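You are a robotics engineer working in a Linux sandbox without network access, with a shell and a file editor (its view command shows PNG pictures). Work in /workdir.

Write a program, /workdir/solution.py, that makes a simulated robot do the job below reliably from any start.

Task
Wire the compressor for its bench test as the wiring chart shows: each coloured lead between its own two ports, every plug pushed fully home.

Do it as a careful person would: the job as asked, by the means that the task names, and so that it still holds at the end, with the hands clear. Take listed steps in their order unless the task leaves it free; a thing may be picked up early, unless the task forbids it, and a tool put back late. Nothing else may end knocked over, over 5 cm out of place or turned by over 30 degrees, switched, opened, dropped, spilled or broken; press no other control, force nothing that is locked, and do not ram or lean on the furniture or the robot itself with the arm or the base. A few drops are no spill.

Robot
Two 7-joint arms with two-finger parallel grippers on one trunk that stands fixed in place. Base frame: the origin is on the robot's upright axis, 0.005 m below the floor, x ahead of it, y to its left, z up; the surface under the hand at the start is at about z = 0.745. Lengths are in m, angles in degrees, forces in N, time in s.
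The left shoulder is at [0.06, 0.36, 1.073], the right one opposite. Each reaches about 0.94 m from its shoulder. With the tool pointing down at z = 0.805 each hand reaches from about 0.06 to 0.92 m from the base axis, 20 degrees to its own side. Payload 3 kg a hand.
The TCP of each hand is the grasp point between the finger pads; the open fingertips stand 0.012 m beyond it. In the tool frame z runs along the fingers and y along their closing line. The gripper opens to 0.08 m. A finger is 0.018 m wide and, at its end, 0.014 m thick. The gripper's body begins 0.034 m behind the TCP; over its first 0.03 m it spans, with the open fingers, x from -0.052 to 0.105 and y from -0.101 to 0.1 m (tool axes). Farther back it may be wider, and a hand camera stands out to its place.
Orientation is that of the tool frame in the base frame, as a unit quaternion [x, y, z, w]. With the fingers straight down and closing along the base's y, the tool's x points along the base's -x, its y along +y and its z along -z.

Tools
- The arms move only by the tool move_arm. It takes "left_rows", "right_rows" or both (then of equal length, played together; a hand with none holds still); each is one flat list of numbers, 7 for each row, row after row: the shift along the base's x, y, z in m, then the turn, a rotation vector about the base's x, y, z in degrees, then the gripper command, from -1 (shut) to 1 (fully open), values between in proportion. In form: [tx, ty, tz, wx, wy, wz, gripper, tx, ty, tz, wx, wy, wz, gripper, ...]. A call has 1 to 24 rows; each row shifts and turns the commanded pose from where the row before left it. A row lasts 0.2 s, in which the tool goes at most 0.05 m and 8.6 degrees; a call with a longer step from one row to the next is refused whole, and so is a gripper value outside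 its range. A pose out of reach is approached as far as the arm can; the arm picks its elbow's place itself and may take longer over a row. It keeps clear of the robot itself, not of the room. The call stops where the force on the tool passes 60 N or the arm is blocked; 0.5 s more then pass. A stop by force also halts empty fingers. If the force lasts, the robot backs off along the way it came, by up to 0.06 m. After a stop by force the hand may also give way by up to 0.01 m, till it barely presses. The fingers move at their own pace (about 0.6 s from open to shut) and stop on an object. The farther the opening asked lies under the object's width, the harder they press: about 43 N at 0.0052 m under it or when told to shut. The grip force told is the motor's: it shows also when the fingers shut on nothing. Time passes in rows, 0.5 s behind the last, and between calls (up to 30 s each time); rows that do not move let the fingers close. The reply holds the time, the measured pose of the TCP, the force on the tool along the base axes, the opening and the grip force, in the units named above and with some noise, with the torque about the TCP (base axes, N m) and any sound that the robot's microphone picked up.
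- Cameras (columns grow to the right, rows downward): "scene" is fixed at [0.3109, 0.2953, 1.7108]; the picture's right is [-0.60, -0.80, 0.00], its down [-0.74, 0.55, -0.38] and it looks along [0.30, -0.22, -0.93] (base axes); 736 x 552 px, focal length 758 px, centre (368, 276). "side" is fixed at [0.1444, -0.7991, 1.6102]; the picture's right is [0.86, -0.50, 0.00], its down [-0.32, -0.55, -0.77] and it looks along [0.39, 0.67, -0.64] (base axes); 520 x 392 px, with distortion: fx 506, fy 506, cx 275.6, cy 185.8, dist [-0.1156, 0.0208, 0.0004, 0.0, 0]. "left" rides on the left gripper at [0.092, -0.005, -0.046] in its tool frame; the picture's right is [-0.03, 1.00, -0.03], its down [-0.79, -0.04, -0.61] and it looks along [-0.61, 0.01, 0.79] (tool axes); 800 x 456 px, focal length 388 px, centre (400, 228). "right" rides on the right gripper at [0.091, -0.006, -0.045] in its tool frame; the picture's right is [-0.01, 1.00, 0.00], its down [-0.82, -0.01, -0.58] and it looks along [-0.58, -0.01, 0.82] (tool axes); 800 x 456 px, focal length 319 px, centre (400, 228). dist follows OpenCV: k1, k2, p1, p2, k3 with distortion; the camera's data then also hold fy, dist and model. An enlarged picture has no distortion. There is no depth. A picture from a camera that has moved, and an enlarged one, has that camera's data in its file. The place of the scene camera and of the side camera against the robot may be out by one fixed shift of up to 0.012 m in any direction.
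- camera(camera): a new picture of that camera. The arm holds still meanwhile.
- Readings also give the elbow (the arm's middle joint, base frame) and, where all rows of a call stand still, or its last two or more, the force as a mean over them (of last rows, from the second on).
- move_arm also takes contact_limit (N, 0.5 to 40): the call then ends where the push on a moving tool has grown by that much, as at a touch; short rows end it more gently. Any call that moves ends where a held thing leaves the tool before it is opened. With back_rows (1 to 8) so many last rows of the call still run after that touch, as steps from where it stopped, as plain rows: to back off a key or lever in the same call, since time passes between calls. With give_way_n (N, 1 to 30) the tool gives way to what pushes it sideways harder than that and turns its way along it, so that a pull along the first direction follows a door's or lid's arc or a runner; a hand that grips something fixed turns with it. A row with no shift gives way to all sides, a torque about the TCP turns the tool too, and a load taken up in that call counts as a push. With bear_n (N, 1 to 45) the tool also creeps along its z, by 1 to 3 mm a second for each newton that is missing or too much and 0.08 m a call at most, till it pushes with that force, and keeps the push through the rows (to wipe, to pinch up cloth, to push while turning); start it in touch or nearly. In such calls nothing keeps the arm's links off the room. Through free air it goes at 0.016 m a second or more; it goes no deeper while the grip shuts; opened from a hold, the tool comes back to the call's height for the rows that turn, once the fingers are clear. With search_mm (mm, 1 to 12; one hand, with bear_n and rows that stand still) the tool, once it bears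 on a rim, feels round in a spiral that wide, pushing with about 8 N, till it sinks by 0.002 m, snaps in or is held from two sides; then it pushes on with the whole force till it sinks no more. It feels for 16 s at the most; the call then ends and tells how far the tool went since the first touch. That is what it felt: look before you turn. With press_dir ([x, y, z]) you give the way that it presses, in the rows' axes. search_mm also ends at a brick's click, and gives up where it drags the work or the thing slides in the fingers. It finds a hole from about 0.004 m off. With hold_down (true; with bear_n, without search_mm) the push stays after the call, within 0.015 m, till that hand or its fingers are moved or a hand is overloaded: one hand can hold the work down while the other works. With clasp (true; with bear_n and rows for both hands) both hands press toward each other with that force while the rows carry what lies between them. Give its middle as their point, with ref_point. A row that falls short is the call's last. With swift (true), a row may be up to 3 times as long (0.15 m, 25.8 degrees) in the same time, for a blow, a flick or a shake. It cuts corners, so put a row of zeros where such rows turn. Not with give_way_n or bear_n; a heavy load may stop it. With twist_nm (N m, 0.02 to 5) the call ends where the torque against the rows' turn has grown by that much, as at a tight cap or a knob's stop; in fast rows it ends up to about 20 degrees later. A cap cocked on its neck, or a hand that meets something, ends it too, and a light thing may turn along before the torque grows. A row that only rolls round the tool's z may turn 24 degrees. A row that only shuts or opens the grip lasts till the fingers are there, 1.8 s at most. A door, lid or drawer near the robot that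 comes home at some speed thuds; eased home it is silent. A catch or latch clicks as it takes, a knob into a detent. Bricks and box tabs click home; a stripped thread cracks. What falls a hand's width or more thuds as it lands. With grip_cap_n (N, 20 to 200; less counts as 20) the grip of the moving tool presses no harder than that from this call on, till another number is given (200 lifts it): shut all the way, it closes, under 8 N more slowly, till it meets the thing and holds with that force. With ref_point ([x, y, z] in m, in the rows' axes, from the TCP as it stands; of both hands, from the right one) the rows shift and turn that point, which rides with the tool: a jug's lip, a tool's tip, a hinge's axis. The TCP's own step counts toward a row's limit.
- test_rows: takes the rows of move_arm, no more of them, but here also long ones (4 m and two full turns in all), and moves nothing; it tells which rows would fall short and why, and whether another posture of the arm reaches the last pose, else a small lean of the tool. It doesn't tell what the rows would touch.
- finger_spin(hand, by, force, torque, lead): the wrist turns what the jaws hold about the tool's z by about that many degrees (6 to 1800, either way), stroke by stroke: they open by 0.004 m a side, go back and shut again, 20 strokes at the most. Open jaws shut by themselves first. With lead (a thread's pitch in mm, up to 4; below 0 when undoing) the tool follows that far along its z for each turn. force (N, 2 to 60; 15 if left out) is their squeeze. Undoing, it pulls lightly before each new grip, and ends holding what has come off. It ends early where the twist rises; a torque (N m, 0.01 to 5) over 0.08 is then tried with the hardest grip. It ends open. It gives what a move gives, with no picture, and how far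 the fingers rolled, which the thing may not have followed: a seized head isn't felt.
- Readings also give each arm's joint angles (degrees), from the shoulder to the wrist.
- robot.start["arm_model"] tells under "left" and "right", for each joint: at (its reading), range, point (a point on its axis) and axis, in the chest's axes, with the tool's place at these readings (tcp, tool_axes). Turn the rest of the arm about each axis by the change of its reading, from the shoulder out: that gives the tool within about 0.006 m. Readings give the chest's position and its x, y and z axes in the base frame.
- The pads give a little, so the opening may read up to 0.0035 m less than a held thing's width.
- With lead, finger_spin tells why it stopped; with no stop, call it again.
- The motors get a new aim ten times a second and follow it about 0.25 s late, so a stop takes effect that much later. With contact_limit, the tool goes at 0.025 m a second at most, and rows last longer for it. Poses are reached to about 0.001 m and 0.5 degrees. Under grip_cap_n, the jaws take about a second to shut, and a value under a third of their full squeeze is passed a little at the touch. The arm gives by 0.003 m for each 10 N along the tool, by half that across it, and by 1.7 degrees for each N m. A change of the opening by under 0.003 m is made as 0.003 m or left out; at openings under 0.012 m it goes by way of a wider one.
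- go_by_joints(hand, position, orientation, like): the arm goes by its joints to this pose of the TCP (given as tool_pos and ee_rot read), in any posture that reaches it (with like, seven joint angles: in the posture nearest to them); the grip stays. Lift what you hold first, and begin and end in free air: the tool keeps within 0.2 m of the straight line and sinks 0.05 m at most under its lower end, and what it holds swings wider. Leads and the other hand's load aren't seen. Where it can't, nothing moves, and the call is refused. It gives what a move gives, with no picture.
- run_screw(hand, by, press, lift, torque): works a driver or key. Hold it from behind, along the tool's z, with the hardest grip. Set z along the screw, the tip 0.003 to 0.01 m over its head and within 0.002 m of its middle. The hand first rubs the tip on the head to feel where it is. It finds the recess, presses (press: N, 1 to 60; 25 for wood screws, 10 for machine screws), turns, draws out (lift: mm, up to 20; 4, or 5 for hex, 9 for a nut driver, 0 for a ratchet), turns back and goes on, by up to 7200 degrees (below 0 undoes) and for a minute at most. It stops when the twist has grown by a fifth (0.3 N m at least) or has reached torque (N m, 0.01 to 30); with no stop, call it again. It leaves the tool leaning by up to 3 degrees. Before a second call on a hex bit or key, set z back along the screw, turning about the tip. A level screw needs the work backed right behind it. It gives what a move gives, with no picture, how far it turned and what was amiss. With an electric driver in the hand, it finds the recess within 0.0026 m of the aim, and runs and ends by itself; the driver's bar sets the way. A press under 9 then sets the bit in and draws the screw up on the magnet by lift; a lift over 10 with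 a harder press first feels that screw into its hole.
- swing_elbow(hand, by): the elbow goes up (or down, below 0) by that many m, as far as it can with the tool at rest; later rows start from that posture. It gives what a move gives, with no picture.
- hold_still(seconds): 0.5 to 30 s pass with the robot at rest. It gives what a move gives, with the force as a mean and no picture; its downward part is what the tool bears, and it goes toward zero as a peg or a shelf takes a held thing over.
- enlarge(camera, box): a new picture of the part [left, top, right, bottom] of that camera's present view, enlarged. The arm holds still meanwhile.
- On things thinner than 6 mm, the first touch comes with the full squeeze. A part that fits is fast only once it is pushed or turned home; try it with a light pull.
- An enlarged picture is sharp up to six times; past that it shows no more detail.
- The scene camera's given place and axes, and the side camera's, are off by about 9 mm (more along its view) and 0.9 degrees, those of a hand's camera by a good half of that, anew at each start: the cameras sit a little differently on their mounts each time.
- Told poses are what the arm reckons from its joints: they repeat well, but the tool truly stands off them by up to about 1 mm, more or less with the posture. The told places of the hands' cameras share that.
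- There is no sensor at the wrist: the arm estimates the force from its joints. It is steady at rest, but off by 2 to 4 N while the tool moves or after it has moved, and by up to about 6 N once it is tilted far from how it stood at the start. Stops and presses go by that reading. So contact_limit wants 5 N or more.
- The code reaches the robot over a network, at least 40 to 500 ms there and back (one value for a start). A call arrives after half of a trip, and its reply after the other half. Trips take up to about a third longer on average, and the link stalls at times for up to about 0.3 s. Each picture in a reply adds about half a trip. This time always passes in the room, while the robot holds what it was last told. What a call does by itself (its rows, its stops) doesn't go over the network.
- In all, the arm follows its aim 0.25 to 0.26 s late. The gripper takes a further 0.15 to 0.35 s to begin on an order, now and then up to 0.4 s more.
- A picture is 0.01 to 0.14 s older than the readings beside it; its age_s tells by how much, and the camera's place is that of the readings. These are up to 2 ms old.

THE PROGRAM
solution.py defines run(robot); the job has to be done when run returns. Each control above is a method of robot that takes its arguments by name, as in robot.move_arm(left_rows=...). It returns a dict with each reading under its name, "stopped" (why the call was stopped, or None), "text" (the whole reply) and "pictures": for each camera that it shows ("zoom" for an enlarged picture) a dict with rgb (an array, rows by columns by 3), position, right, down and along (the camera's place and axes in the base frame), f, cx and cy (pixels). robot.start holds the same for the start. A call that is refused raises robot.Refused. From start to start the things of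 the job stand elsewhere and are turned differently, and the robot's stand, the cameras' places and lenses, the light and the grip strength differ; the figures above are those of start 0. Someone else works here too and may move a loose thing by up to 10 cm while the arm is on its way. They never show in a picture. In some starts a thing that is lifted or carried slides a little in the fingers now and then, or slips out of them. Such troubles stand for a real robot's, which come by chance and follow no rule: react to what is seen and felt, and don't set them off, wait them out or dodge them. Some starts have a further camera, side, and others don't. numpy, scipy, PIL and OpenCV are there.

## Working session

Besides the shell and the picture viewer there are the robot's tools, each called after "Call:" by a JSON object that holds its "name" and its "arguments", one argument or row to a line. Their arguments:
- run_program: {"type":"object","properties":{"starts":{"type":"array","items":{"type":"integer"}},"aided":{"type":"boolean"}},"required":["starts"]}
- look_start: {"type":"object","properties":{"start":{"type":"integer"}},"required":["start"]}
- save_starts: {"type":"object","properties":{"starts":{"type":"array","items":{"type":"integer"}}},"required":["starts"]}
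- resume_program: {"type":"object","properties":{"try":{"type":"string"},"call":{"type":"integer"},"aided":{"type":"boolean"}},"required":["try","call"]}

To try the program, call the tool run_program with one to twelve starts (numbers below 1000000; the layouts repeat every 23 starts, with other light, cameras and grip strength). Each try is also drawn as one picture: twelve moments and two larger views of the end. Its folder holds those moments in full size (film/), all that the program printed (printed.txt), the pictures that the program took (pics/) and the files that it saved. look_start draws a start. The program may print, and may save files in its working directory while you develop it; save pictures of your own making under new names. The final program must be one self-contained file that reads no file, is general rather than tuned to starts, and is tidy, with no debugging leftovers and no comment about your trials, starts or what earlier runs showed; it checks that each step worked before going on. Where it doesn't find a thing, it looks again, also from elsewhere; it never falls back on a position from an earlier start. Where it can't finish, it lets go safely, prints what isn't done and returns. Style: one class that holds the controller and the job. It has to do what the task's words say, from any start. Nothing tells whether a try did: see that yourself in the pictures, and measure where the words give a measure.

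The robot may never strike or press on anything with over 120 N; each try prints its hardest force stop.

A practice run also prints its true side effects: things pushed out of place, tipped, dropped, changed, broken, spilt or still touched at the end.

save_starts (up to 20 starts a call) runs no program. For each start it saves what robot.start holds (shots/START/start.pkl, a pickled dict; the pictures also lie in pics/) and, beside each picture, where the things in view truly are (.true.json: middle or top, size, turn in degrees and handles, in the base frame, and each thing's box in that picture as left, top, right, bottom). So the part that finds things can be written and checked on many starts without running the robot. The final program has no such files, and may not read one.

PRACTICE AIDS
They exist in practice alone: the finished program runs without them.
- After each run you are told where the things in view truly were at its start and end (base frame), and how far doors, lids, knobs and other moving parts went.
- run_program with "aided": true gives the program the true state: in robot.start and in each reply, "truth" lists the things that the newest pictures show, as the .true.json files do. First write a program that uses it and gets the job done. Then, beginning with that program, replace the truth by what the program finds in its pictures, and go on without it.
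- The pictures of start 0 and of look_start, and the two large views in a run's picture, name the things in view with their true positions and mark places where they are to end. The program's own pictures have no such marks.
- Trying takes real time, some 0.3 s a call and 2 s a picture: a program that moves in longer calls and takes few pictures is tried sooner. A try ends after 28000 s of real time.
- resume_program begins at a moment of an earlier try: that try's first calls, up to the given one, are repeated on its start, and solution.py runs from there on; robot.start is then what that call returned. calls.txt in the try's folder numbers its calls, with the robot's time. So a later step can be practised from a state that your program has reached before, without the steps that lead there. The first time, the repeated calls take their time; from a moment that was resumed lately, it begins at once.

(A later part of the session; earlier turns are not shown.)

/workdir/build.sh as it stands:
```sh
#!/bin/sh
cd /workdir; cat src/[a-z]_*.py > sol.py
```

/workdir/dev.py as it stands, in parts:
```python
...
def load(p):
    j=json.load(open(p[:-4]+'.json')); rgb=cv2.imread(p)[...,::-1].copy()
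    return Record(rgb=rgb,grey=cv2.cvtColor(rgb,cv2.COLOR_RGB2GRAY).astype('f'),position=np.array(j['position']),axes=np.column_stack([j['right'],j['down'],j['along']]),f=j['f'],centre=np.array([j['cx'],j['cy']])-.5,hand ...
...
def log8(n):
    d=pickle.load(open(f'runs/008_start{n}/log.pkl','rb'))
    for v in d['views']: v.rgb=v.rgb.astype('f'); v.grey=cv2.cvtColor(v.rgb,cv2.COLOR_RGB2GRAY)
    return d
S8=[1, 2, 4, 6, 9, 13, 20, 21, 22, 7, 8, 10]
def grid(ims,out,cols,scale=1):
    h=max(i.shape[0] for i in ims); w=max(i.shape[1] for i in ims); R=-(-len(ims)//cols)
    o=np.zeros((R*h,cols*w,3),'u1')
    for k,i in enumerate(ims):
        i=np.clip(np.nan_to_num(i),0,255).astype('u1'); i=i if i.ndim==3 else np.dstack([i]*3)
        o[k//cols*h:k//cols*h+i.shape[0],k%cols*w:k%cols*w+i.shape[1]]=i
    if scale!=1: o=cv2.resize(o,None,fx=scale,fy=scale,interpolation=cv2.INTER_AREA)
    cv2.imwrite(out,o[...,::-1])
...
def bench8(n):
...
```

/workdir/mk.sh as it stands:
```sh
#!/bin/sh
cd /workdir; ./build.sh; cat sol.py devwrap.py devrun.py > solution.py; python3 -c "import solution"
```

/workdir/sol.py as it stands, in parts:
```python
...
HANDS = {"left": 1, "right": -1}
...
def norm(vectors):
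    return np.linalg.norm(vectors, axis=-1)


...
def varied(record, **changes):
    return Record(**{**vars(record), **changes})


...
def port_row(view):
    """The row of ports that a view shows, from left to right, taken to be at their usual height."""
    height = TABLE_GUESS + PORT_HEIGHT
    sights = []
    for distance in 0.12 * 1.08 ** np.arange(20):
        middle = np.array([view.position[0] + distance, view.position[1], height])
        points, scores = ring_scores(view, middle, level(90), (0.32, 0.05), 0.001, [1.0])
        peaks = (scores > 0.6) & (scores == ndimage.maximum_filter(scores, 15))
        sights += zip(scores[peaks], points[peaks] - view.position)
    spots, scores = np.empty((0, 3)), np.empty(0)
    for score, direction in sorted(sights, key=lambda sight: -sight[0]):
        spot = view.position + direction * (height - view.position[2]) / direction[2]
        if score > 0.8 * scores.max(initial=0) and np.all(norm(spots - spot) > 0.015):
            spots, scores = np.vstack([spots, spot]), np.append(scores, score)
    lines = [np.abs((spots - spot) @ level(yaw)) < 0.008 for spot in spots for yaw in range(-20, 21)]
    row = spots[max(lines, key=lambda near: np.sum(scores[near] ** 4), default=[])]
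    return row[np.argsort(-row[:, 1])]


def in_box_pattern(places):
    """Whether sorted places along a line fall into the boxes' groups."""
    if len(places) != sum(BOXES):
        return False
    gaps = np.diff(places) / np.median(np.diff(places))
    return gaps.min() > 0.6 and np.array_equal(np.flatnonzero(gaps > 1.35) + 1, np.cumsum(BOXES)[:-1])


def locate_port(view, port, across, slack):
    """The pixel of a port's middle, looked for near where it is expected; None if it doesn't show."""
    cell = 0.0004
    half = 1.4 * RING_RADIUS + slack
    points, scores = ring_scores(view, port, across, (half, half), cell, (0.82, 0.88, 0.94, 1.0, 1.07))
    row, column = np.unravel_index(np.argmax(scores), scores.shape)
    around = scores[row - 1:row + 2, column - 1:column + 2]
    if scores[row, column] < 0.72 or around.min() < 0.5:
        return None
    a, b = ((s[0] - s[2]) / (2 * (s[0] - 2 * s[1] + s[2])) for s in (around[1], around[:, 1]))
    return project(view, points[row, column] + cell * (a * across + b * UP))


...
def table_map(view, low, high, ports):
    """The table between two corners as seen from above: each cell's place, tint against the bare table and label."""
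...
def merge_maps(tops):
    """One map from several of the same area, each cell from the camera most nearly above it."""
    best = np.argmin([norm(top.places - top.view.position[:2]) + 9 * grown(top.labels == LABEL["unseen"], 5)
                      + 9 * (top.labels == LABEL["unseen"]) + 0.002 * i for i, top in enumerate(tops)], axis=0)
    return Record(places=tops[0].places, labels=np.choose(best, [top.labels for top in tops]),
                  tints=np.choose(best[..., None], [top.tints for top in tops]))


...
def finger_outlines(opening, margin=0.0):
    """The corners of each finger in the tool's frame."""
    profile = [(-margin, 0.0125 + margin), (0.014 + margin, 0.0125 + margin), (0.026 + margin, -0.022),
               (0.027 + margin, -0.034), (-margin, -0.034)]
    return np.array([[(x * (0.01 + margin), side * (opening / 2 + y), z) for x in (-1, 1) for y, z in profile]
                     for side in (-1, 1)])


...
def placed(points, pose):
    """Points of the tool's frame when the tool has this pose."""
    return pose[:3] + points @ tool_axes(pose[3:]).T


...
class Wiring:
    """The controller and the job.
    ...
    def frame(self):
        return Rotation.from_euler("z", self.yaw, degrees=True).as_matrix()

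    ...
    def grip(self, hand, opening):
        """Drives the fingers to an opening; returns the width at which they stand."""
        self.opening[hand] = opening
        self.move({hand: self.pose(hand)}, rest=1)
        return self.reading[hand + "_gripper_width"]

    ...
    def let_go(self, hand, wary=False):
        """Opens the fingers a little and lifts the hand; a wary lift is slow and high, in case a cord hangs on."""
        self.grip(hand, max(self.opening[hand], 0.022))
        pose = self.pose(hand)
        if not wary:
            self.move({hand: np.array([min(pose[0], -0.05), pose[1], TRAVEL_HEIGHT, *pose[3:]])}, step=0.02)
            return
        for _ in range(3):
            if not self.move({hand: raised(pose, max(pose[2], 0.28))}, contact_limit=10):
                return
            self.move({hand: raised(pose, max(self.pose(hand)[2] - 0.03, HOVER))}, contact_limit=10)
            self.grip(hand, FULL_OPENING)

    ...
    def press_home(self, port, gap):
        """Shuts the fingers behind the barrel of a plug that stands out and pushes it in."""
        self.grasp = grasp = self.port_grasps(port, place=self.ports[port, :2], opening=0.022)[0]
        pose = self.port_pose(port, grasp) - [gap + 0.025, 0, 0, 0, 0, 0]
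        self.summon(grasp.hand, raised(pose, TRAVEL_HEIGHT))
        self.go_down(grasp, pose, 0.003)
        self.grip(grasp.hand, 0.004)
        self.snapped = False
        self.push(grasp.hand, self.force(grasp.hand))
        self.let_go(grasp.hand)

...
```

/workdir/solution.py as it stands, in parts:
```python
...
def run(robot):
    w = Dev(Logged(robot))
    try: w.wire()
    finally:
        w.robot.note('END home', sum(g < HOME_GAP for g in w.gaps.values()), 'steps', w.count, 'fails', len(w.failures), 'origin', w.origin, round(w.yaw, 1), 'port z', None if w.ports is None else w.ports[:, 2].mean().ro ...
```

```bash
        w.robot.note('END home', sum(g < HOME_GAP for g in w.gaps.values()), 'steps', w.count, 'fails', len(w.failures), 'origin', w.origin, round(w.yaw, 1), 'port z', None if w.ports is None else w.ports[:, 2].mean().round(4))
E
python3 - <<'E'
s=open('/workdir/devwrap.py').read()
s=s.replace("            r = fn(**k); s.n += 1\n","""            try: r = fn(**k)
            except s.Refused as e:
                s.note('REFUSED', name, str(e)[:200]); raise
            s.n += 1
""").replace("if h + '_rows' in k and","if (h + '_rows' in k or k.get('hand') == h) and").replace("if not a.endswith('_rows')}","if not a.endswith('_rows') and a not in ('position', 'orientation', 'like', 'press_dir', 'hand')}")
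open('/workdir/devwrap.py','w').write(s)
E
./mk.sh; cat > t8.py <<'E'
from dev import *
from sol import *
import time
for n in S8:
    w,d=bench8(n); V=[v for i,v in enumerate(d['views']) if i%3]; P=d['ports']
    for v in V: v.fingers=placed(finger_outlines(.08,.003),d['poses'][v.hand])
    top=merge_maps([table_map(v,np.array([-.47,P[-1,1]-.2]),np.array([.05,.26]),P) for v in V])
    w.area=free_area(top,P); crop(top,*w.area); t=time.time()
    a,g,*r=w.next_step(top); t=time.time()-t
    leads=[w.find_lead(top,c) for c in INKS]
    print(n,w.area[1][1].round(3),a.__name__,g.colour,g.hand,g.on_plug,grasp_pose(g)[[0,1,3]].round(3),np.round(r[1][[0,1,3]],3),round(t,1),' '.join(','.join('%.2f'%w.shifting_grasp(top,e)[0] for e in es) for es in leads),'| rake',' '.join('%.2f'%w.raking_grasp(top,es[0])[0] for es in leads), '%.2f'%min(p.score for c in INKS for p in find_plugs(top,c)), sum(len(find_plugs(top,c)) for c in INKS))
    fs=sorted(glob.glob(f'runs/008_start{n}/pics/*.png')); fs=[f for f in fs if '/000_' not in f]
    l,r=[port_row(load(f)) for f in fs[:2]]; ports=np.vstack([l[:5],r[-7:]])
    print('    ',len(l),len(r),in_box_pattern(-ports[:,1]), np.abs(ports-(w.origin+P@w.frame().T)).max(axis=0).round(3), [(g.hand[0],g.turn,g.lean) for g in w.port_grasps(5,place=np.zeros(2))])
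E
python3 t8.py
```

```text
1 0.217 shift yellow left True [-0.186  0.038 89.   ] [-0.38 -0.1  90.  ] 1.3 0.01,0.41 0.27,0.05 0.02,0.43 0.41,0.90 0.00,0.18 0.00,0.01 | rake 0.65 0.66 0.82 0.66 inf inf 0.88 12
     8 8 True [0.014 0.01  0.007] [('l', 0, 20), ('l', 180, -8), ('l', 0, 30), ('r', 0, 30)]
2 0.217 shift red left True [-0.268 -0.066 94.   ] [-0.416 -0.096 90.   ] 1.2 0.58,0.27 0.01,0.01 0.00,0.00 0.00,0.00 0.00,0.23 0.00,0.01 | rake 0.72 0.66 inf inf inf inf 0.85 12
     8 9 True [0.011 0.009 0.009] [('l', 0, 20), ('r', 0, 20), ('l', 180, -8), ('l', 0, 30), ('r', 0, 30)]
4 0.216 shift yellow left True [ -0.302  -0.017 104.   ] [-0.386 -0.106 90.   ] 1.3 0.18,0.60 0.00,0.57 0.01,0.06 0.00,0.01 0.00,0.00 0.01,0.19 | rake 0.66 0.66 0.66 inf inf inf 0.88 12
     8 9 True [0.009 0.011 0.002] [('l', 0, 20), ('r', 0, 20), ('l', 180, -8), ('l', 0, 30), ('r', 0, 30)]
6 0.216 shift green left True [-0.169 -0.075 77.   ] [-0.416  0.058 90.   ] 1.3 0.01,0.02 0.54,0.01 0.00,0.25 0.27,0.01 0.00,0.40 0.02,0.20 | rake 0.79 0.90 inf inf inf inf 0.87 12
     7 9 True [0.024 0.012 0.009] [('r', 0, 20), ('l', 0, 20), ('r', -180, -8), ('r', 0, 30), ('l', 180, -8), ('l', 0, 30)]
9 0.213 shift yellow left True [ -0.277  -0.005 101.   ] [-0.38  -0.098 90.   ] 1.4 0.01,0.44 0.01,0.00 0.51,0.00 0.11,0.00 0.00,0.23 0.01,0.00 | rake 0.68 0.85 0.87 inf inf inf 0.88 12
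     8 9 True [0.007 0.005 0.004] [('l', 0, 20), ('r', 0, 20), ('l', 180, -8), ('l', 0, 30), ('r', 0, 30)]
13 0.218 shift yellow left True [-0.203 -0.004 89.   ] [-0.404 -0.1   90.   ] 1.7 0.32,0.46 0.26,0.00 0.01,0.13 inf,inf 0.00,0.00 0.00,0.00 | rake 0.67 0.66 0.66 0.66 inf inf 0.91 12
     8 8 True [0.014 0.011 0.007] [('l', 0, 20), ('l', 180, -8), ('l', 0, 30)]
20 0.218 shift yellow right True [  -0.262   -0.302 -100.   ] [ -0.374  -0.53  -90.   ] 1.5 0.04,0.47 0.58,0.01 0.01,0.54 0.00,0.00 0.01,0.00 0.00,0.01 | rake 0.91 0.93 0.87 inf inf inf 0.90 12
     9 8 True [0.009 0.008 0.007] [('l', 0, 20), ('l', 180, -8), ('l', 0, 30), ('r', 0, 30)]
21 0.214 shift green left True [-0.281 -0.012 96.   ] [-0.362  0.053 90.   ] 1.4 0.02,0.02 0.22,0.02 0.00,0.21 0.17,0.01 0.00,0.19 0.00,0.01 | rake 0.65 0.76 0.65 inf inf inf 0.93 12
     8 7 True [0.021 0.022 0.008] [('l', 0, 20), ('l', 180, -8), ('l', 0, 30), ('r', 0, 30)]
22 0.218 shift yellow right True [ -0.205  -0.314 -81.   ] [ -0.392  -0.541 -90.   ] 1.4 0.01,0.09 0.44,0.02 0.00,0.37 0.24,0.01 0.01,0.00 0.00,0.19 | rake 0.74 0.70 0.77 inf inf inf 0.88 12
     8 8 True [0.011 0.005 0.001] [('l', 0, 20), ('l', 180, -8), ('l', 0, 30)]
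7 0.214 shift green right True [ -0.217  -0.476 -91.   ] [ -0.386  -0.537 -90.   ] 1.4 0.01,0.25 0.01,0.02 0.00,0.22 0.20,0.00 0.09,0.20 0.01,0.00 | rake 0.65 0.66 inf inf inf inf 0.86 12
     7 9 True [0.012 0.004 0.002] [('l', 0, 20), ('r', 0, 20), ('l', 180, -8), ('l', 0, 30), ('r', -180, -8), ('r', 0, 30)]
8 0.215 shift red left True [ -0.282  -0.091 102.   ] [-0.38  -0.101 90.   ] 1.5 0.49,0.06 0.46,0.02 0.01,0.54 0.00,0.17 0.00,0.11 0.14,0.20 | rake 0.86 0.73 0.82 inf inf inf 0.87 12
     8 9 True [0.006 0.005 0.004] [('l', 0, 20), ('r', 0, 20), ('l', 180, -8), ('l', 0, 30), ('r', -180, -8), ('r', 0, 30)]
10 0.212 shift green left True [-0.238 -0.047 66.   ] [-0.416  0.057 90.   ] 1.7 0.01,0.05 0.02,0.03 0.00,0.03 0.17,0.00 0.00,0.24 0.00,0.01 | rake 0.66 0.66 inf inf inf inf 0.87 12
     8 9 True [0.008 0.006 0.001] [('l', 0, 20), ('r', 0, 20), ('l', 180, -8), ('l', 0, 30), ('r', -180, -8), ('r', 0, 30)]
```

Call:
{"name": "run_program", "arguments": {
  "starts": [25,30,36,24,44,29]
}}

```text
start 25: the program crashed; ended at 10 s after 7 calls; force stops 0; side effects: none; picture: runs/010_start25/film.png
truly, at the start (base frame, m): brown test lead middle [0.774, 0.25, 0.735]; brown test plug middle [0.823, 0.433, 0.739], turned -22.0 degrees; brown test plug middle [0.725, 0.068, 0.739], turned -20.0 degrees; black test lead middle [0.707, 0.119, 0.735]; black test plug middle [0.72, 0.383, 0.739], turned 2.0 degrees; black test plug middle [0.693, -0.145, 0.739], turned 10.0 degrees; blue test lead middle [0.654, 0.114, 0.735]; blue test plug middle [0.664, 0.353, 0.739], turned 4.0 degrees; blue test plug middle [0.644, -0.125, 0.739], turned 5.0 degrees; red test lead middle [0.571, 0.067, 0.736]; red test plug middle [0.548, 0.284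, 0.739], turned -153.0 degrees; red test plug middle [0.601, -0.15, 0.739], turned 7.0 degrees; yellow test lead middle [0.618, 0.176, 0.735]; yellow test plug middle [0.624, 0.395, 0.739], turned -1.0 degrees; yellow test plug middle [0.611, -0.043, 0.739], turned -1.0 degrees; green test lead middle [0.547, 0.058, 0.735]
truly, at the end (base frame, m): brown test lead middle [0.774, 0.25, 0.735]; brown test plug middle [0.823, 0.433, 0.739], turned -22.0 degrees; brown test plug middle [0.725, 0.068, 0.739], turned -20.0 degrees; black test lead middle [0.707, 0.119, 0.735]; black test plug middle [0.72, 0.383, 0.739], turned 2.0 degrees; black test plug middle [0.693, -0.145, 0.739], turned 10.0 degrees; blue test lead middle [0.654, 0.114, 0.735]; blue test plug middle [0.664, 0.353, 0.739], turned 4.0 degrees; blue test plug middle [0.644, -0.125, 0.739], turned 5.0 degrees; red test lead middle [0.571, 0.067, 0.736]; red test plug middle [0.548, 0.284, 0.739], turned -153.0 degrees; red test plug middle [0.601, -0.15, 0.739], turned 7.0 degrees; yellow test lead middle [0.618, 0.176, 0.735]; yellow test plug middle [0.624, 0.395, 0.739], turned -1.0 degrees; yellow test plug middle [0.611, -0.043, 0.739], turned -1.0 degrees; green test lead middle [0.547, 0.058, 0.735]
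Traceback (most recent call last):
  File "solution.py", line 1140, in run
    try: w.wire()
         ~~~~~~^^
  File "solution.py", line 1065, in wire
    self.colours = self.read_chart()
                   ~~~~~~~~~~~~~~~^^
  File "solution.py", line 611, in read_chart
    self.summon(hand, self.mirrored(hand, (-0.12, -0.13 + shift, 0.36, 180, -25, 0)))
    ~~~~~~~~~~~^^^^^^^^^^^^^^^^^^^^^^^^^^^^^^^^^^^^^^^^^^^^^^^^^^^^^^^^^^^^^^^^^^^^^^
  File "solution.py", line 523, in summon
    self.travel(other, self.mirrored(other, PARKING))
    ~~~~~~~~~~~^^^^^^^^^^^^^^^^^^^^^^^^^^^^^^^^^^^^^^
  File "solution.py", line 506, in travel
    self.reading = self.robot.go_by_joints(
                   ~~~~~~~~~~~~~~~~~~~~~~~^
  File "solution.py", line 1098, in call
    txt += ' %s n%d p%s F%s w%.4f q%s el%.2f' % (h[0], len(k[h + '_rows']) // 7, r[h + '_tool_pos'], r[h + '_ft_force'], r[h + '_gripper_width'], [int(q) for q in r[h + '_joint angles']], r[h + '_elbow'][1])
                                                           ~^^^^^^^^^^^^^
KeyError: 'right_rows'

start 30: the program crashed; ended at 8 s after 4 calls; force stops 0; side effects: none; picture: runs/010_start30/film.png
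truly, at the start (base frame, m): brown test lead middle [0.693, 0.15, 0.74]; brown test plug middle [0.706, 0.341, 0.744], turned -5.0 degrees; brown test plug middle [0.68, -0.041, 0.744], turned -4.0 degrees; black test lead middle [0.661, 0.014, 0.739]; black test plug middle [0.67, 0.28, 0.744], turned 12.0 degrees; black test plug middle [0.652, -0.253, 0.744], turned 23.0 degrees; blue test lead middle [0.618, 0.189, 0.74]; blue test plug middle [0.646, 0.43, 0.744], turned 12.0 degrees; blue test plug middle [0.59, -0.051, 0.744], turned 10.0 degrees; red test lead middle [0.57, 0.02, 0.74]; red test plug middle [0.573, 0.242, 0.744], turned 5.0 degrees; red test plug middle [0.567, -0.202, 0.744], turned 9.0 degrees; yellow test lead middle [0.564, 0.178, 0.74]; yellow test plug middle [0.581, 0.399, 0.744], turned -1.0 degrees; yellow test plug middle [0.547, -0.043, 0.744], turned -1.0 degrees; green test lead middle [0.536, 0.175, 0.739]
truly, at the end (base frame, m): brown test lead middle [0.693, 0.15, 0.74]; brown test plug middle [0.706, 0.341, 0.744], turned -5.0 degrees; brown test plug middle [0.68, -0.041, 0.744], turned -4.0 degrees; black test lead middle [0.661, 0.014, 0.739]; black test plug middle [0.67, 0.28, 0.744], turned 12.0 degrees; black test plug middle [0.652, -0.253, 0.744], turned 23.0 degrees; blue test lead middle [0.618, 0.189, 0.74]; blue test plug middle [0.646, 0.43, 0.744], turned 12.0 degrees; blue test plug middle [0.59, -0.051, 0.744], turned 10.0 degrees; red test lead middle [0.57, 0.02, 0.74]; red test plug middle [0.573, 0.242, 0.744], turned 5.0 degrees; red test plug middle [0.567, -0.202, 0.744], turned 9.0 degrees; yellow test lead middle [0.564, 0.178, 0.74]; yellow test plug middle [0.581, 0.399, 0.744], turned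 -1.0 degrees; yellow test plug middle [0.547, -0.043, 0.744], turned -1.0 degrees; green test lead middle [0.536, 0.175, 0.739]
Traceback (most recent call last):
  File "solution.py", line 1140, in run
    try: w.wire()
         ~~~~~~^^
  File "solution.py", line 1065, in wire
    self.colours = self.read_chart()
                   ~~~~~~~~~~~~~~~^^
  File "solution.py", line 611, in read_chart
    self.summon(hand, self.mirrored(hand, (-0.12, -0.13 + shift, 0.36, 180, -25, 0)))
    ~~~~~~~~~~~^^^^^^^^^^^^^^^^^^^^^^^^^^^^^^^^^^^^^^^^^^^^^^^^^^^^^^^^^^^^^^^^^^^^^^
  File "solution.py", line 523, in summon
    self.travel(other, self.mirrored(other, PARKING))
    ~~~~~~~~~~~^^^^^^^^^^^^^^^^^^^^^^^^^^^^^^^^^^^^^^
  File "solution.py", line 506, in travel
    self.reading = self.robot.go_by_joints(
                   ~~~~~~~~~~~~~~~~~~~~~~~^
  File "solution.py", line 1098, in call
    txt += ' %s n%d p%s F%s w%.4f q%s el%.2f' % (h[0], len(k[h + '_rows']) // 7, r[h + '_tool_pos'], r[h + '_ft_force'], r[h + '_gripper_width'], [int(q) for q in r[h + '_joint angles']], r[h + '_elbow'][1])
                                                           ~^^^^^^^^^^^^^
KeyError: 'right_rows'

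start 36: the program crashed; ended at 8 s after 4 calls; force stops 0; side effects: none; picture: runs/010_start36/film.png
truly, at the start (base frame, m): brown test lead middle [0.748, 0.129, 0.737]; brown test plug middle [0.736, 0.319, 0.741], turned -7.0 degrees; brown test plug middle [0.76, -0.06, 0.741], turned -3.0 degrees; black test lead middle [0.714, 0.179, 0.738]; black test plug middle [0.709, 0.444, 0.741], turned -85.0 degrees; black test plug middle [0.707, -0.086, 0.741], turned 9.0 degrees; blue test lead middle [0.711, 0.272, 0.738]; blue test plug middle [0.728, 0.509, 0.741], turned -1.0 degrees; blue test plug middle [0.681, 0.037, 0.741], turned 170.0 degrees; red test lead middle [0.741, -0.025, 0.738]; red test plug middle [0.761, 0.193, 0.741], turned -35.0 degrees; red test plug middle [0.72, -0.244, 0.741], turned -176.0 degrees; yellow test lead middle [0.582, 0.168, 0.737]; yellow test plug middle [0.58, 0.386, 0.741], turned 4.0 degrees; yellow test plug middle [0.537, -0.043, 0.741], turned -24.0 degrees; green test lead middle [0.612, 0.137, 0.737]
truly, at the end (base frame, m): brown test lead middle [0.748, 0.129, 0.737]; brown test plug middle [0.736, 0.319, 0.741], turned -7.0 degrees; brown test plug middle [0.76, -0.06, 0.741], turned -3.0 degrees; black test lead middle [0.714, 0.179, 0.738]; black test plug middle [0.709, 0.444, 0.741], turned -85.0 degrees; black test plug middle [0.707, -0.086, 0.741], turned 9.0 degrees; blue test lead middle [0.711, 0.272, 0.738]; blue test plug middle [0.728, 0.509, 0.741], turned -1.0 degrees; blue test plug middle [0.681, 0.037, 0.741], turned 170.0 degrees; red test lead middle [0.741, -0.025, 0.738]; red test plug middle [0.761, 0.193, 0.741], turned -35.0 degrees; red test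 plug middle [0.72, -0.244, 0.741], turned -176.0 degrees; yellow test lead middle [0.582, 0.168, 0.737]; yellow test plug middle [0.58, 0.386, 0.741], turned 4.0 degrees; yellow test plug middle [0.537, -0.043, 0.741], turned -24.0 degrees; green test lead middle [0.612, 0.137, 0.737]
Traceback (most recent call last):
  File "solution.py", line 1140, in run
    try: w.wire()
         ~~~~~~^^
  File "solution.py", line 1065, in wire
    self.colours = self.read_chart()
                   ~~~~~~~~~~~~~~~^^
  File "solution.py", line 611, in read_chart
    self.summon(hand, self.mirrored(hand, (-0.12, -0.13 + shift, 0.36, 180, -25, 0)))
    ~~~~~~~~~~~^^^^^^^^^^^^^^^^^^^^^^^^^^^^^^^^^^^^^^^^^^^^^^^^^^^^^^^^^^^^^^^^^^^^^^
  File "solution.py", line 523, in summon
    self.travel(other, self.mirrored(other, PARKING))
    ~~~~~~~~~~~^^^^^^^^^^^^^^^^^^^^^^^^^^^^^^^^^^^^^^
  File "solution.py", line 506, in travel
    self.reading = self.robot.go_by_joints(
                   ~~~~~~~~~~~~~~~~~~~~~~~^
  File "solution.py", line 1098, in call
    txt += ' %s n%d p%s F%s w%.4f q%s el%.2f' % (h[0], len(k[h + '_rows']) // 7, r[h + '_tool_pos'], r[h + '_ft_force'], r[h + '_gripper_width'], [int(q) for q in r[h + '_joint angles']], r[h + '_elbow'][1])
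                                                           ~^^^^^^^^^^^^^
KeyError: 'right_rows'

start 24: the program crashed; ended at 9 s after 4 calls; force stops 0; side effects: none; picture: runs/010_start24/film.png
truly, at the start (base frame, m): brown test lead middle [0.71, 0.206, 0.737]; brown test plug middle [0.687, 0.395, 0.741], turned 0.0 degrees; brown test plug middle [0.733, 0.017, 0.741], turned 3.0 degrees; black test lead middle [0.686, 0.032, 0.737]; black test plug middle [0.672, 0.295, 0.741], turned 1.0 degrees; black test plug middle [0.706, -0.229, 0.741], turned 5.0 degrees; blue test lead middle [0.671, 0.103, 0.739]; blue test plug middle [0.608, 0.333, 0.741], turned 13.0 degrees; blue test plug middle [0.715, -0.131, 0.741], turned -156.0 degrees; red test lead middle [0.715, -0.057, 0.737]; red test plug middle [0.69, 0.161, 0.741], turned 8.0 degrees; red test plug middle [0.742, -0.276, 0.741], turned 9.0 degrees; yellow test lead middle [0.584, 0.196, 0.738]; yellow test plug middle [0.571, 0.416, 0.741], turned -178.0 degrees; yellow test plug middle [0.595, -0.024, 0.741], turned -11.0 degrees; green test lead middle [0.587, 0.06, 0.736]
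truly, at the end (base frame, m): brown test lead middle [0.71, 0.206, 0.737]; brown test plug middle [0.687, 0.395, 0.741], turned 0.0 degrees; brown test plug middle [0.733, 0.017, 0.741], turned 3.0 degrees; black test lead middle [0.686, 0.032, 0.737]; black test plug middle [0.672, 0.295, 0.741], turned 1.0 degrees; black test plug middle [0.706, -0.229, 0.741], turned 5.0 degrees; blue test lead middle [0.671, 0.103, 0.739]; blue test plug middle [0.608, 0.333, 0.741], turned 13.0 degrees; blue test plug middle [0.715, -0.131, 0.741], turned -156.0 degrees; red test lead middle [0.715, -0.057, 0.737]; red test plug middle [0.69, 0.161, 0.741], turned 8.0 degrees; red test plug middle [0.742, -0.276, 0.741], turned 9.0 degrees; yellow test lead middle [0.584, 0.196, 0.738]; yellow test plug middle [0.571, 0.416, 0.741], turned -178.0 degrees; yellow test plug middle [0.595, -0.024, 0.741], turned -11.0 degrees; green test lead middle [0.587, 0.06, 0.736]
Traceback (most recent call last):
  File "solution.py", line 1140, in run
    try: w.wire()
         ~~~~~~^^
  File "solution.py", line 1065, in wire
    self.colours = self.read_chart()
                   ~~~~~~~~~~~~~~~^^
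  File "solution.py", line 611, in read_chart
    self.summon(hand, self.mirrored(hand, (-0.12, -0.13 + shift, 0.36, 180, -25, 0)))
    ~~~~~~~~~~~^^^^^^^^^^^^^^^^^^^^^^^^^^^^^^^^^^^^^^^^^^^^^^^^^^^^^^^^^^^^^^^^^^^^^^
  File "solution.py", line 523, in summon
    self.travel(other, self.mirrored(other, PARKING))
    ~~~~~~~~~~~^^^^^^^^^^^^^^^^^^^^^^^^^^^^^^^^^^^^^^
  File "solution.py", line 506, in travel
    self.reading = self.robot.go_by_joints(
                   ~~~~~~~~~~~~~~~~~~~~~~~^
  File "solution.py", line 1098, in call
    txt += ' %s n%d p%s F%s w%.4f q%s el%.2f' % (h[0], len(k[h + '_rows']) // 7, r[h + '_tool_pos'], r[h + '_ft_force'], r[h + '_gripper_width'], [int(q) for q in r[h + '_joint angles']], r[h + '_elbow'][1])
                                                           ~^^^^^^^^^^^^^
KeyError: 'right_rows'

start 44: the program crashed; ended at 9 s after 4 calls; force stops 0; side effects: none; picture: runs/010_start44/film.png
truly, at the start (base frame, m): brown test lead middle [0.723, 0.14, 0.749]; brown test plug middle [0.702, 0.33, 0.753], turned 2.0 degrees; brown test plug middle [0.744, -0.05, 0.753], turned 4.0 degrees; black test lead middle [0.683, 0.06, 0.749]; black test plug middle [0.641, 0.322, 0.753], turned 7.0 degrees; black test plug middle [0.735, -0.2, 0.753], turned 21.0 degrees; blue test lead middle [0.661, 0.21, 0.75]; blue test plug middle [0.638, 0.447, 0.753], turned -176.0 degrees; blue test plug middle [0.612, -0.015, 0.753], turned -38.0 degrees; red test lead middle [0.624, 0.026, 0.749]; red test plug middle [0.594, 0.245, 0.753], turned 14.0 degrees; red test plug middle [0.654, -0.193, 0.753], turned 50.0 degrees; yellow test lead middle [0.588, 0.196, 0.749]; yellow test plug middle [0.586, 0.417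, 0.753], turned 4.0 degrees; yellow test plug middle [0.589, -0.025, 0.753], turned 7.0 degrees; green test lead middle [0.526, 0.073, 0.749]
truly, at the end (base frame, m): brown test lead middle [0.723, 0.14, 0.749]; brown test plug middle [0.702, 0.33, 0.753], turned 2.0 degrees; brown test plug middle [0.744, -0.05, 0.753], turned 4.0 degrees; black test lead middle [0.683, 0.06, 0.749]; black test plug middle [0.641, 0.322, 0.753], turned 7.0 degrees; black test plug middle [0.735, -0.2, 0.753], turned 21.0 degrees; blue test lead middle [0.661, 0.21, 0.75]; blue test plug middle [0.638, 0.447, 0.753], turned -176.0 degrees; blue test plug middle [0.612, -0.015, 0.753], turned -38.0 degrees; red test lead middle [0.624, 0.026, 0.749]; red test plug middle [0.594, 0.245, 0.753], turned 14.0 degrees; red test plug middle [0.654, -0.193, 0.753], turned 50.0 degrees; yellow test lead middle [0.588, 0.196, 0.749]; yellow test plug middle [0.586, 0.417, 0.753], turned 4.0 degrees; yellow test plug middle [0.589, -0.025, 0.753], turned 7.0 degrees; green test lead middle [0.526, 0.073, 0.749]
Traceback (most recent call last):
  File "solution.py", line 1140, in run
    try: w.wire()
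         ~~~~~~^^
  File "solution.py", line 1065, in wire
    self.colours = self.read_chart()
                   ~~~~~~~~~~~~~~~^^
  File "solution.py", line 611, in read_chart
    self.summon(hand, self.mirrored(hand, (-0.12, -0.13 + shift, 0.36, 180, -25, 0)))
    ~~~~~~~~~~~^^^^^^^^^^^^^^^^^^^^^^^^^^^^^^^^^^^^^^^^^^^^^^^^^^^^^^^^^^^^^^^^^^^^^^
  File "solution.py", line 523, in summon
    self.travel(other, self.mirrored(other, PARKING))
    ~~~~~~~~~~~^^^^^^^^^^^^^^^^^^^^^^^^^^^^^^^^^^^^^^
  File "solution.py", line 506, in travel
    self.reading = self.robot.go_by_joints(
                   ~~~~~~~~~~~~~~~~~~~~~~~^
  File "solution.py", line 1098, in call
    txt += ' %s n%d p%s F%s w%.4f q%s el%.2f' % (h[0], len(k[h + '_rows']) // 7, r[h + '_tool_pos'], r[h + '_ft_force'], r[h + '_gripper_width'], [int(q) for q in r[h + '_joint angles']], r[h + '_elbow'][1])
                                                           ~^^^^^^^^^^^^^
KeyError: 'right_rows'

start 29: the program crashed; ended at 9 s after 4 calls; force stops 0; side effects: none; picture: runs/010_start29/film.png
truly, at the start (base frame, m): brown test lead middle [0.737, 0.073, 0.753]; brown test plug middle [0.729, 0.262, 0.755], turned 0.0 degrees; brown test plug middle [0.731, -0.116, 0.755], turned 175.0 degrees; black test lead middle [0.747, 0.105, 0.751]; black test plug middle [0.805, 0.362, 0.755], turned -16.0 degrees; black test plug middle [0.678, -0.147, 0.755], turned 174.0 degrees; blue test lead middle [0.66, 0.076, 0.752]; blue test plug middle [0.681, 0.314, 0.755], turned 2.0 degrees; blue test plug middle [0.64, -0.163, 0.755], turned 3.0 degrees; red test lead middle [0.624, -0.081, 0.752]; red test plug middle [0.621, 0.138, 0.755], turned 6.0 degrees; red test plug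 middle [0.628, -0.301, 0.755], turned 5.0 degrees; yellow test lead middle [0.604, 0.165, 0.753]; yellow test plug middle [0.614, 0.383, 0.756], turned 174.0 degrees; yellow test plug middle [0.633, -0.047, 0.756], turned 23.0 degrees; green test lead middle [0.577, -0.072, 0.753]
truly, at the end (base frame, m): brown test lead middle [0.737, 0.073, 0.753]; brown test plug middle [0.729, 0.262, 0.755], turned 0.0 degrees; brown test plug middle [0.731, -0.116, 0.755], turned 175.0 degrees; black test lead middle [0.747, 0.105, 0.751]; black test plug middle [0.805, 0.362, 0.755], turned -16.0 degrees; black test plug middle [0.678, -0.147, 0.755], turned 174.0 degrees; blue test lead middle [0.66, 0.076, 0.752]; blue test plug middle [0.681, 0.314, 0.755], turned 2.0 degrees; blue test plug middle [0.64, -0.163, 0.755], turned 3.0 degrees; red test lead middle [0.624, -0.081, 0.752]; red test plug middle [0.621, 0.138, 0.755], turned 6.0 degrees; red test plug middle [0.628, -0.301, 0.755], turned 5.0 degrees; yellow test lead middle [0.604, 0.165, 0.753]; yellow test plug middle [0.614, 0.383, 0.756], turned 174.0 degrees; yellow test plug middle [0.633, -0.047, 0.756], turned 23.0 degrees; green test lead middle [0.577, -0.072, 0.753]
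Traceback (most recent call last):
  File "solution.py", line 1140, in run
    try: w.wire()
         ~~~~~~^^
  File "solution.py", line 1065, in wire
    self.colours = self.read_chart()
                   ~~~~~~~~~~~~~~~^^
  File "solution.py", line 611, in read_chart
    self.summon(hand, self.mirrored(hand, (-0.12, -0.13 + shift, 0.36, 180, -25, 0)))
    ~~~~~~~~~~~^^^^^^^^^^^^^^^^^^^^^^^^^^^^^^^^^^^^^^^^^^^^^^^^^^^^^^^^^^^^^^^^^^^^^^
  File "solution.py", line 523, in summon
    self.travel(other, self.mirrored(other, PARKING))
    ~~~~~~~~~~~^^^^^^^^^^^^^^^^^^^^^^^^^^^^^^^^^^^^^^
  File "solution.py", line 506, in travel
    self.reading = self.robot.go_by_joints(
                   ~~~~~~~~~~~~~~~~~~~~~~~^
  File "solution.py", line 1098, in call
    txt += ' %s n%d p%s F%s w%.4f q%s el%.2f' % (h[0], len(k[h + '_rows']) // 7, r[h + '_tool_pos'], r[h + '_ft_force'], r[h + '_gripper_width'], [int(q) for q in r[h + '_joint angles']], r[h + '_elbow'][1])
                                                           ~^^^^^^^^^^^^^
KeyError: 'right_rows'
```

```bash
cd /workdir && sed -i "s/len(k\[h + '_rows'\]) \/\/ 7/len(k.get(h + '_rows', [])) \/\/ 7/" devwrap.py && ./mk.sh && cat > smoke.py <<'E'
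"""kinematic mock: catches Python errors only"""
import os,sys,random
sys.path.insert(0,'/workdir')
from dev import *
import solution as S
from solution import *
w0,d=bench8(13); st=w0.robot.start
V=[v for i,v in enumerate(d['views']) if i%3]
for v in V: v.fingers=placed(finger_outlines(.08,.003),d['poses'][v.hand])
TOP=merge_maps([table_map(v,np.array([-.48,w0.ports[-1,1]-.2]),np.array([.05,.26]),w0.ports) for v in V])
fs=[f for f in sorted(glob.glob('runs/008_start13/pics/*.png')) if '/000_' not in f]
PICS=[dict(json.load(open(f[:-4]+'.json')),rgb=cv2.imread(f)[...,::-1]) for f in fs[:3]]
os.makedirs('/tmp/smoke',exist_ok=True); os.chdir('/tmp/smoke'); random.seed(int(sys.argv[1]) if sys.argv[1:] else 0)
class Fake:
    class Refused(Exception): pass
    def __init__(s): s.start=st; s.r={k:v for k,v in st.items() if k not in('pictures','arm_model')}; s.k=0
    def move_arm(s,**k):
        r=s.r=dict(s.r); r['stopped']=None; r['heard']='snap' if random.random()<.15 else None
        for h in HANDS:
            rows=np.reshape(k.get(h+'_rows',[]),(-1,7)); assert len(rows)<=24
            for row in rows:
                assert norm(row[:3])<=.05 and norm(row[3:6])<=8.6 and abs(row[6])<=1
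                r[h+'_tool_pos']=r[h+'_tool_pos']+row[:3]; r[h+'_ee_rot']=(Rotation.from_rotvec(row[3:6],degrees=True)*Rotation.from_quat(r[h+'_ee_rot'])).as_quat()
                r[h+'_gripper_width']=max((row[6]+1)*.04,(.012 if not W.grasp or W.grasp.on_plug else .003)*(random.random()>.02))
            if len(rows) and r[h+'_tool_pos'][2]<w0.origin[2]+.01 and 'contact_limit' in k: r[h+'_tool_pos'][2]=w0.origin[2]+.015; r['stopped']='touch'
        if 'contact_limit' in k and W.grasp and random.random()<.04: r['stopped']='touch'
        return r
    def hold_still(s,seconds): return s.r
    def go_by_joints(s,hand,position,orientation,like):
        json.dumps([position,orientation,like]); r=s.r=dict(s.r); r[hand+'_tool_pos']=np.array(position); r[hand+'_ee_rot']=np.array(orientation); r[hand+'_joint angles']=like; return r
    def camera(s,camera): s.k+=1; return {'pictures':{camera:PICS[min(s.k-1,2)]}}
    def enlarge(s,camera,box): json.dumps(box); return {'pictures':{'zoom':PICS[0]}}
S.adjust=lambda views,ports:(dict.fromkeys(HANDS,np.zeros(7)),(w0.origin+w0.ports@w0.frame().T-W.origin)@W.frame(),np.full(12,5))
S.chart_colours=lambda v:w0.colours
tm=S.table_map
S.table_map=lambda v,lo,hi,p:None if hi[0]-lo[0]>.3 else tm(v,lo,hi,p)
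S.merge_maps=lambda tops:varied(TOP,labels=TOP.labels.copy())
fp=S.find_plugs; cache={}
def find(top,c):
    if top.labels.shape[0]>300:
        if c not in cache: cache[c]=fp(top,c)
        return [varied(p) for p in cache[c]]
    mid=top.places.mean(axis=(0,1))
    return [Record(place=mid-(random.choice([0,0,0,.004]),0),heading=W.grasp.heading if mid[0]<-.03 else 0,score=.9)]
S.find_plugs=find; S.cord_near=lambda top,g:[(g.place,g.heading)]
init=Wiring.__init__
def hook(s,r):
    global W; W=s; init(s,r)
Wiring.__init__=hook
try: S.run(Fake())
finally: os.system("grep -e STEP calls.log | cut -d' ' -f4 | sort | uniq -c; grep END calls.log")
E
time python3 smoke.py 2>&1 | sort | uniq -c | tail -20
python3 - <<'E'
import sys; sys.path.insert(0,'/workdir')
from dev import *
from sol import *
fs=[f for f in sorted(glob.glob('/workdir/runs/010_start25/pics/*.png')) if '/000_' not in f]
for f in fs: print(f[-14:], (port_row(load(f))[:,:2]*1000).round().astype(int).tolist())
grid([load(f).rgb for f in fs[:2]],'/workdir/v/a.png',2,.8)
E
```

```text
      1       1 plug_in
      1      10 rake
      1      34 shift
      1 ## END home 1 steps 51 fails 3 origin [0.7826 0.3959 0.7331] 3.8 port z 0.0292
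      1 Trying again, as the blue lead is not in the fingers.
      1 Trying again, as the brown lead is caught.
      1 Trying again, as the yellow lead is caught.
s/002_left.png [[816, 328], [814, 292], [811, 254], [805, 167], [803, 131], [798, 44], [796, 8], [792, -26]]
/003_right.png [[783, 34], [782, 0], [779, -34], [774, -119], [772, -152], [771, -186]]
s/005_left.png [[815, 328], [813, 292], [811, 255], [804, 168], [802, 132], [798, 46]]
/006_right.png [[790, 153], [789, 120], [786, 37], [785, 3], [783, -31], [777, -115], [775, -149], [774, -183], [772, -217]]
real	0m36.955s
user	0m36.048s
sys	0m2.354s
```

View /workdir/v/a.png

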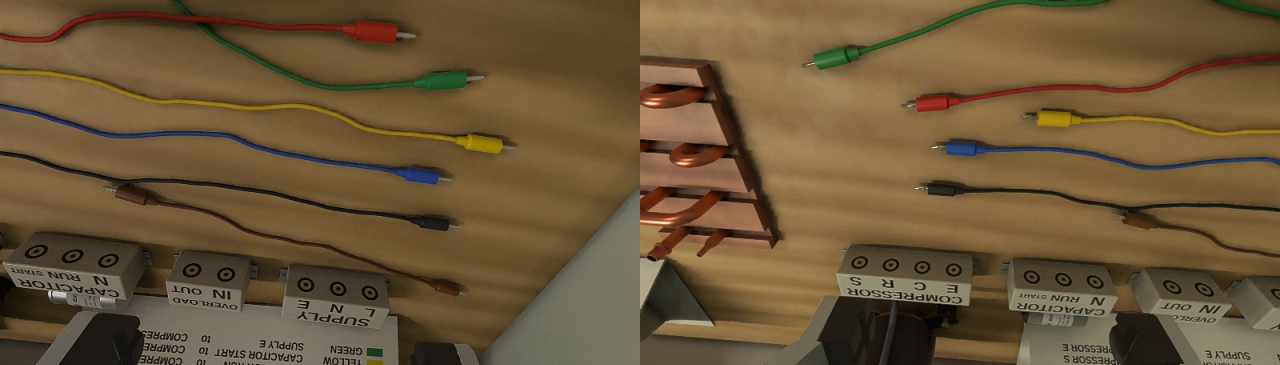

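```bash
cd /workdir && cat > ed.py <<'E'
def sub(path, old, new):
    s=open(path).read(); assert s.count(old)==1,(path,old,s.count(old)); open(path,'w').write(s.replace(old,new))
def between(path, a, b, new):
    s=open(path).read(); i=s.index(a); j=s.index(b,i) if b else len(s); open(path,'w').write(s[:i]+new+s[j:])
A,B,C,D,E,M,N,O=['/workdir/src/'+f+'.py' for f in 'a_head b_ports c_chart d_map e_hand m_control n_plan o_act'.split()]
E
python3 - <<'E'
from ed import *
sub(B,'(0.32, 0.05), 0.001','(0.32, 0.1), 0.001')
sub(B,'(0.82, 0.88, 0.94, 1.0, 1.07)','1.07 ** np.arange(-4, 3)')
sub(O,'''        self.grip(hand, max(self.opening[hand], 0.022))
''','''        self.grip(hand, max(self.opening[hand], 0.018))
''')
sub(O,'place=self.ports[port, :2], opening=0.022)','place=self.ports[port, :2], opening=0.018)')
E
./mk.sh; python3 - <<'E'
import sys; sys.path.insert(0,'/workdir')
from dev import *
from sol import *
import time
for r in sorted(glob.glob('/workdir/runs/010_*')+glob.glob('/workdir/runs/008_*')):
    fs=[f for f in sorted(glob.glob(r+'/pics/*.png')) if '/000_' not in f]; t=time.time()
    l,r_=[port_row(load(f)) for f in fs[:2]]; P=np.vstack([l[:5],r_[-7:]])
    print(r[-7:],len(l),len(r_),in_box_pattern(-P[:,1]),np.median(np.diff(-P[:,1])).round(3),round(time.time()-t,1),end=' | ')
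print()
print(sorted({(t['size'][0],t['size'][2]) for n in range(40) for t in json.load(open(f'/workdir/shots/{n}/pics/000_scene.true.json'))['things'] if 'plug' in t['name']}))
print([np.median(np.diff(-log8(n)['ports'][:,1])).round(4).item() for n in S8])
E
sed -i 's/^    return \[varied(p) for p in cache\[c\]\]//' smoke.py; cat >> smoke.py <<'E'
E
python3 - <<'E'
from ed import *
sub('/workdir/smoke.py','init=Wiring.__init__','''if sys.argv[2:]:
    Wiring.tidying_step=lambda *a:None; Wiring.fits=lambda *a:True; S.clutter=lambda *a:(0,0,0)
init=Wiring.__init__''')
E
python3 smoke.py 1 w 2>&1 | tail
```

```text
_start1 8 8 True 0.037 0.6 | start10 8 9 True 0.042 0.6 | start13 8 8 True 0.037 0.6 | _start2 8 9 True 0.036 0.6 | start20 9 8 True 0.039 0.6 | start21 8 7 True 0.042 0.5 | start22 8 8 True 0.038 0.5 | _start4 8 9 True 0.038 0.5 | _start6 7 9 True 0.04 0.5 | _start7 7 9 True 0.042 0.6 | _start8 8 9 True 0.042 0.6 | _start9 8 9 True 0.041 0.6 | start24 9 8 True 0.037 0.5 | start25 8 9 True 0.036 0.5 | start29 7 9 True 0.04 0.5 | start30 8 9 True 0.041 0.5 | start36 8 8 True 0.038 0.5 | start44 9 8 True 0.042 0.5 | 
[(0.012, 0.048), (0.013, 0.048), (0.013, 0.049), (0.013, 0.05), (0.013, 0.051), (0.013, 0.052), (0.014, 0.052), (0.014, 0.053), (0.014, 0.054), (0.014, 0.055)]
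[0.0386, 0.0372, 0.0369, 0.0378, 0.0408, 0.0382, 0.0383, 0.0399, 0.0373, 0.0411, 0.0412, 0.041]
     10 plug_in
     35 shift
## END home 10 steps 51 fails 7 origin [0.7826 0.3959 0.7331] 3.8 port z 0.0292
Trying again, as the blue lead is caught.
Trying again, as the blue lead is caught.
Trying again, as the red lead is not in the fingers.
Trying again, as the red lead is caught.
Trying again, as the red lead is caught.
Trying again, as the red lead is not in the fingers.
Trying again, as the blue lead is not in the fingers.
```

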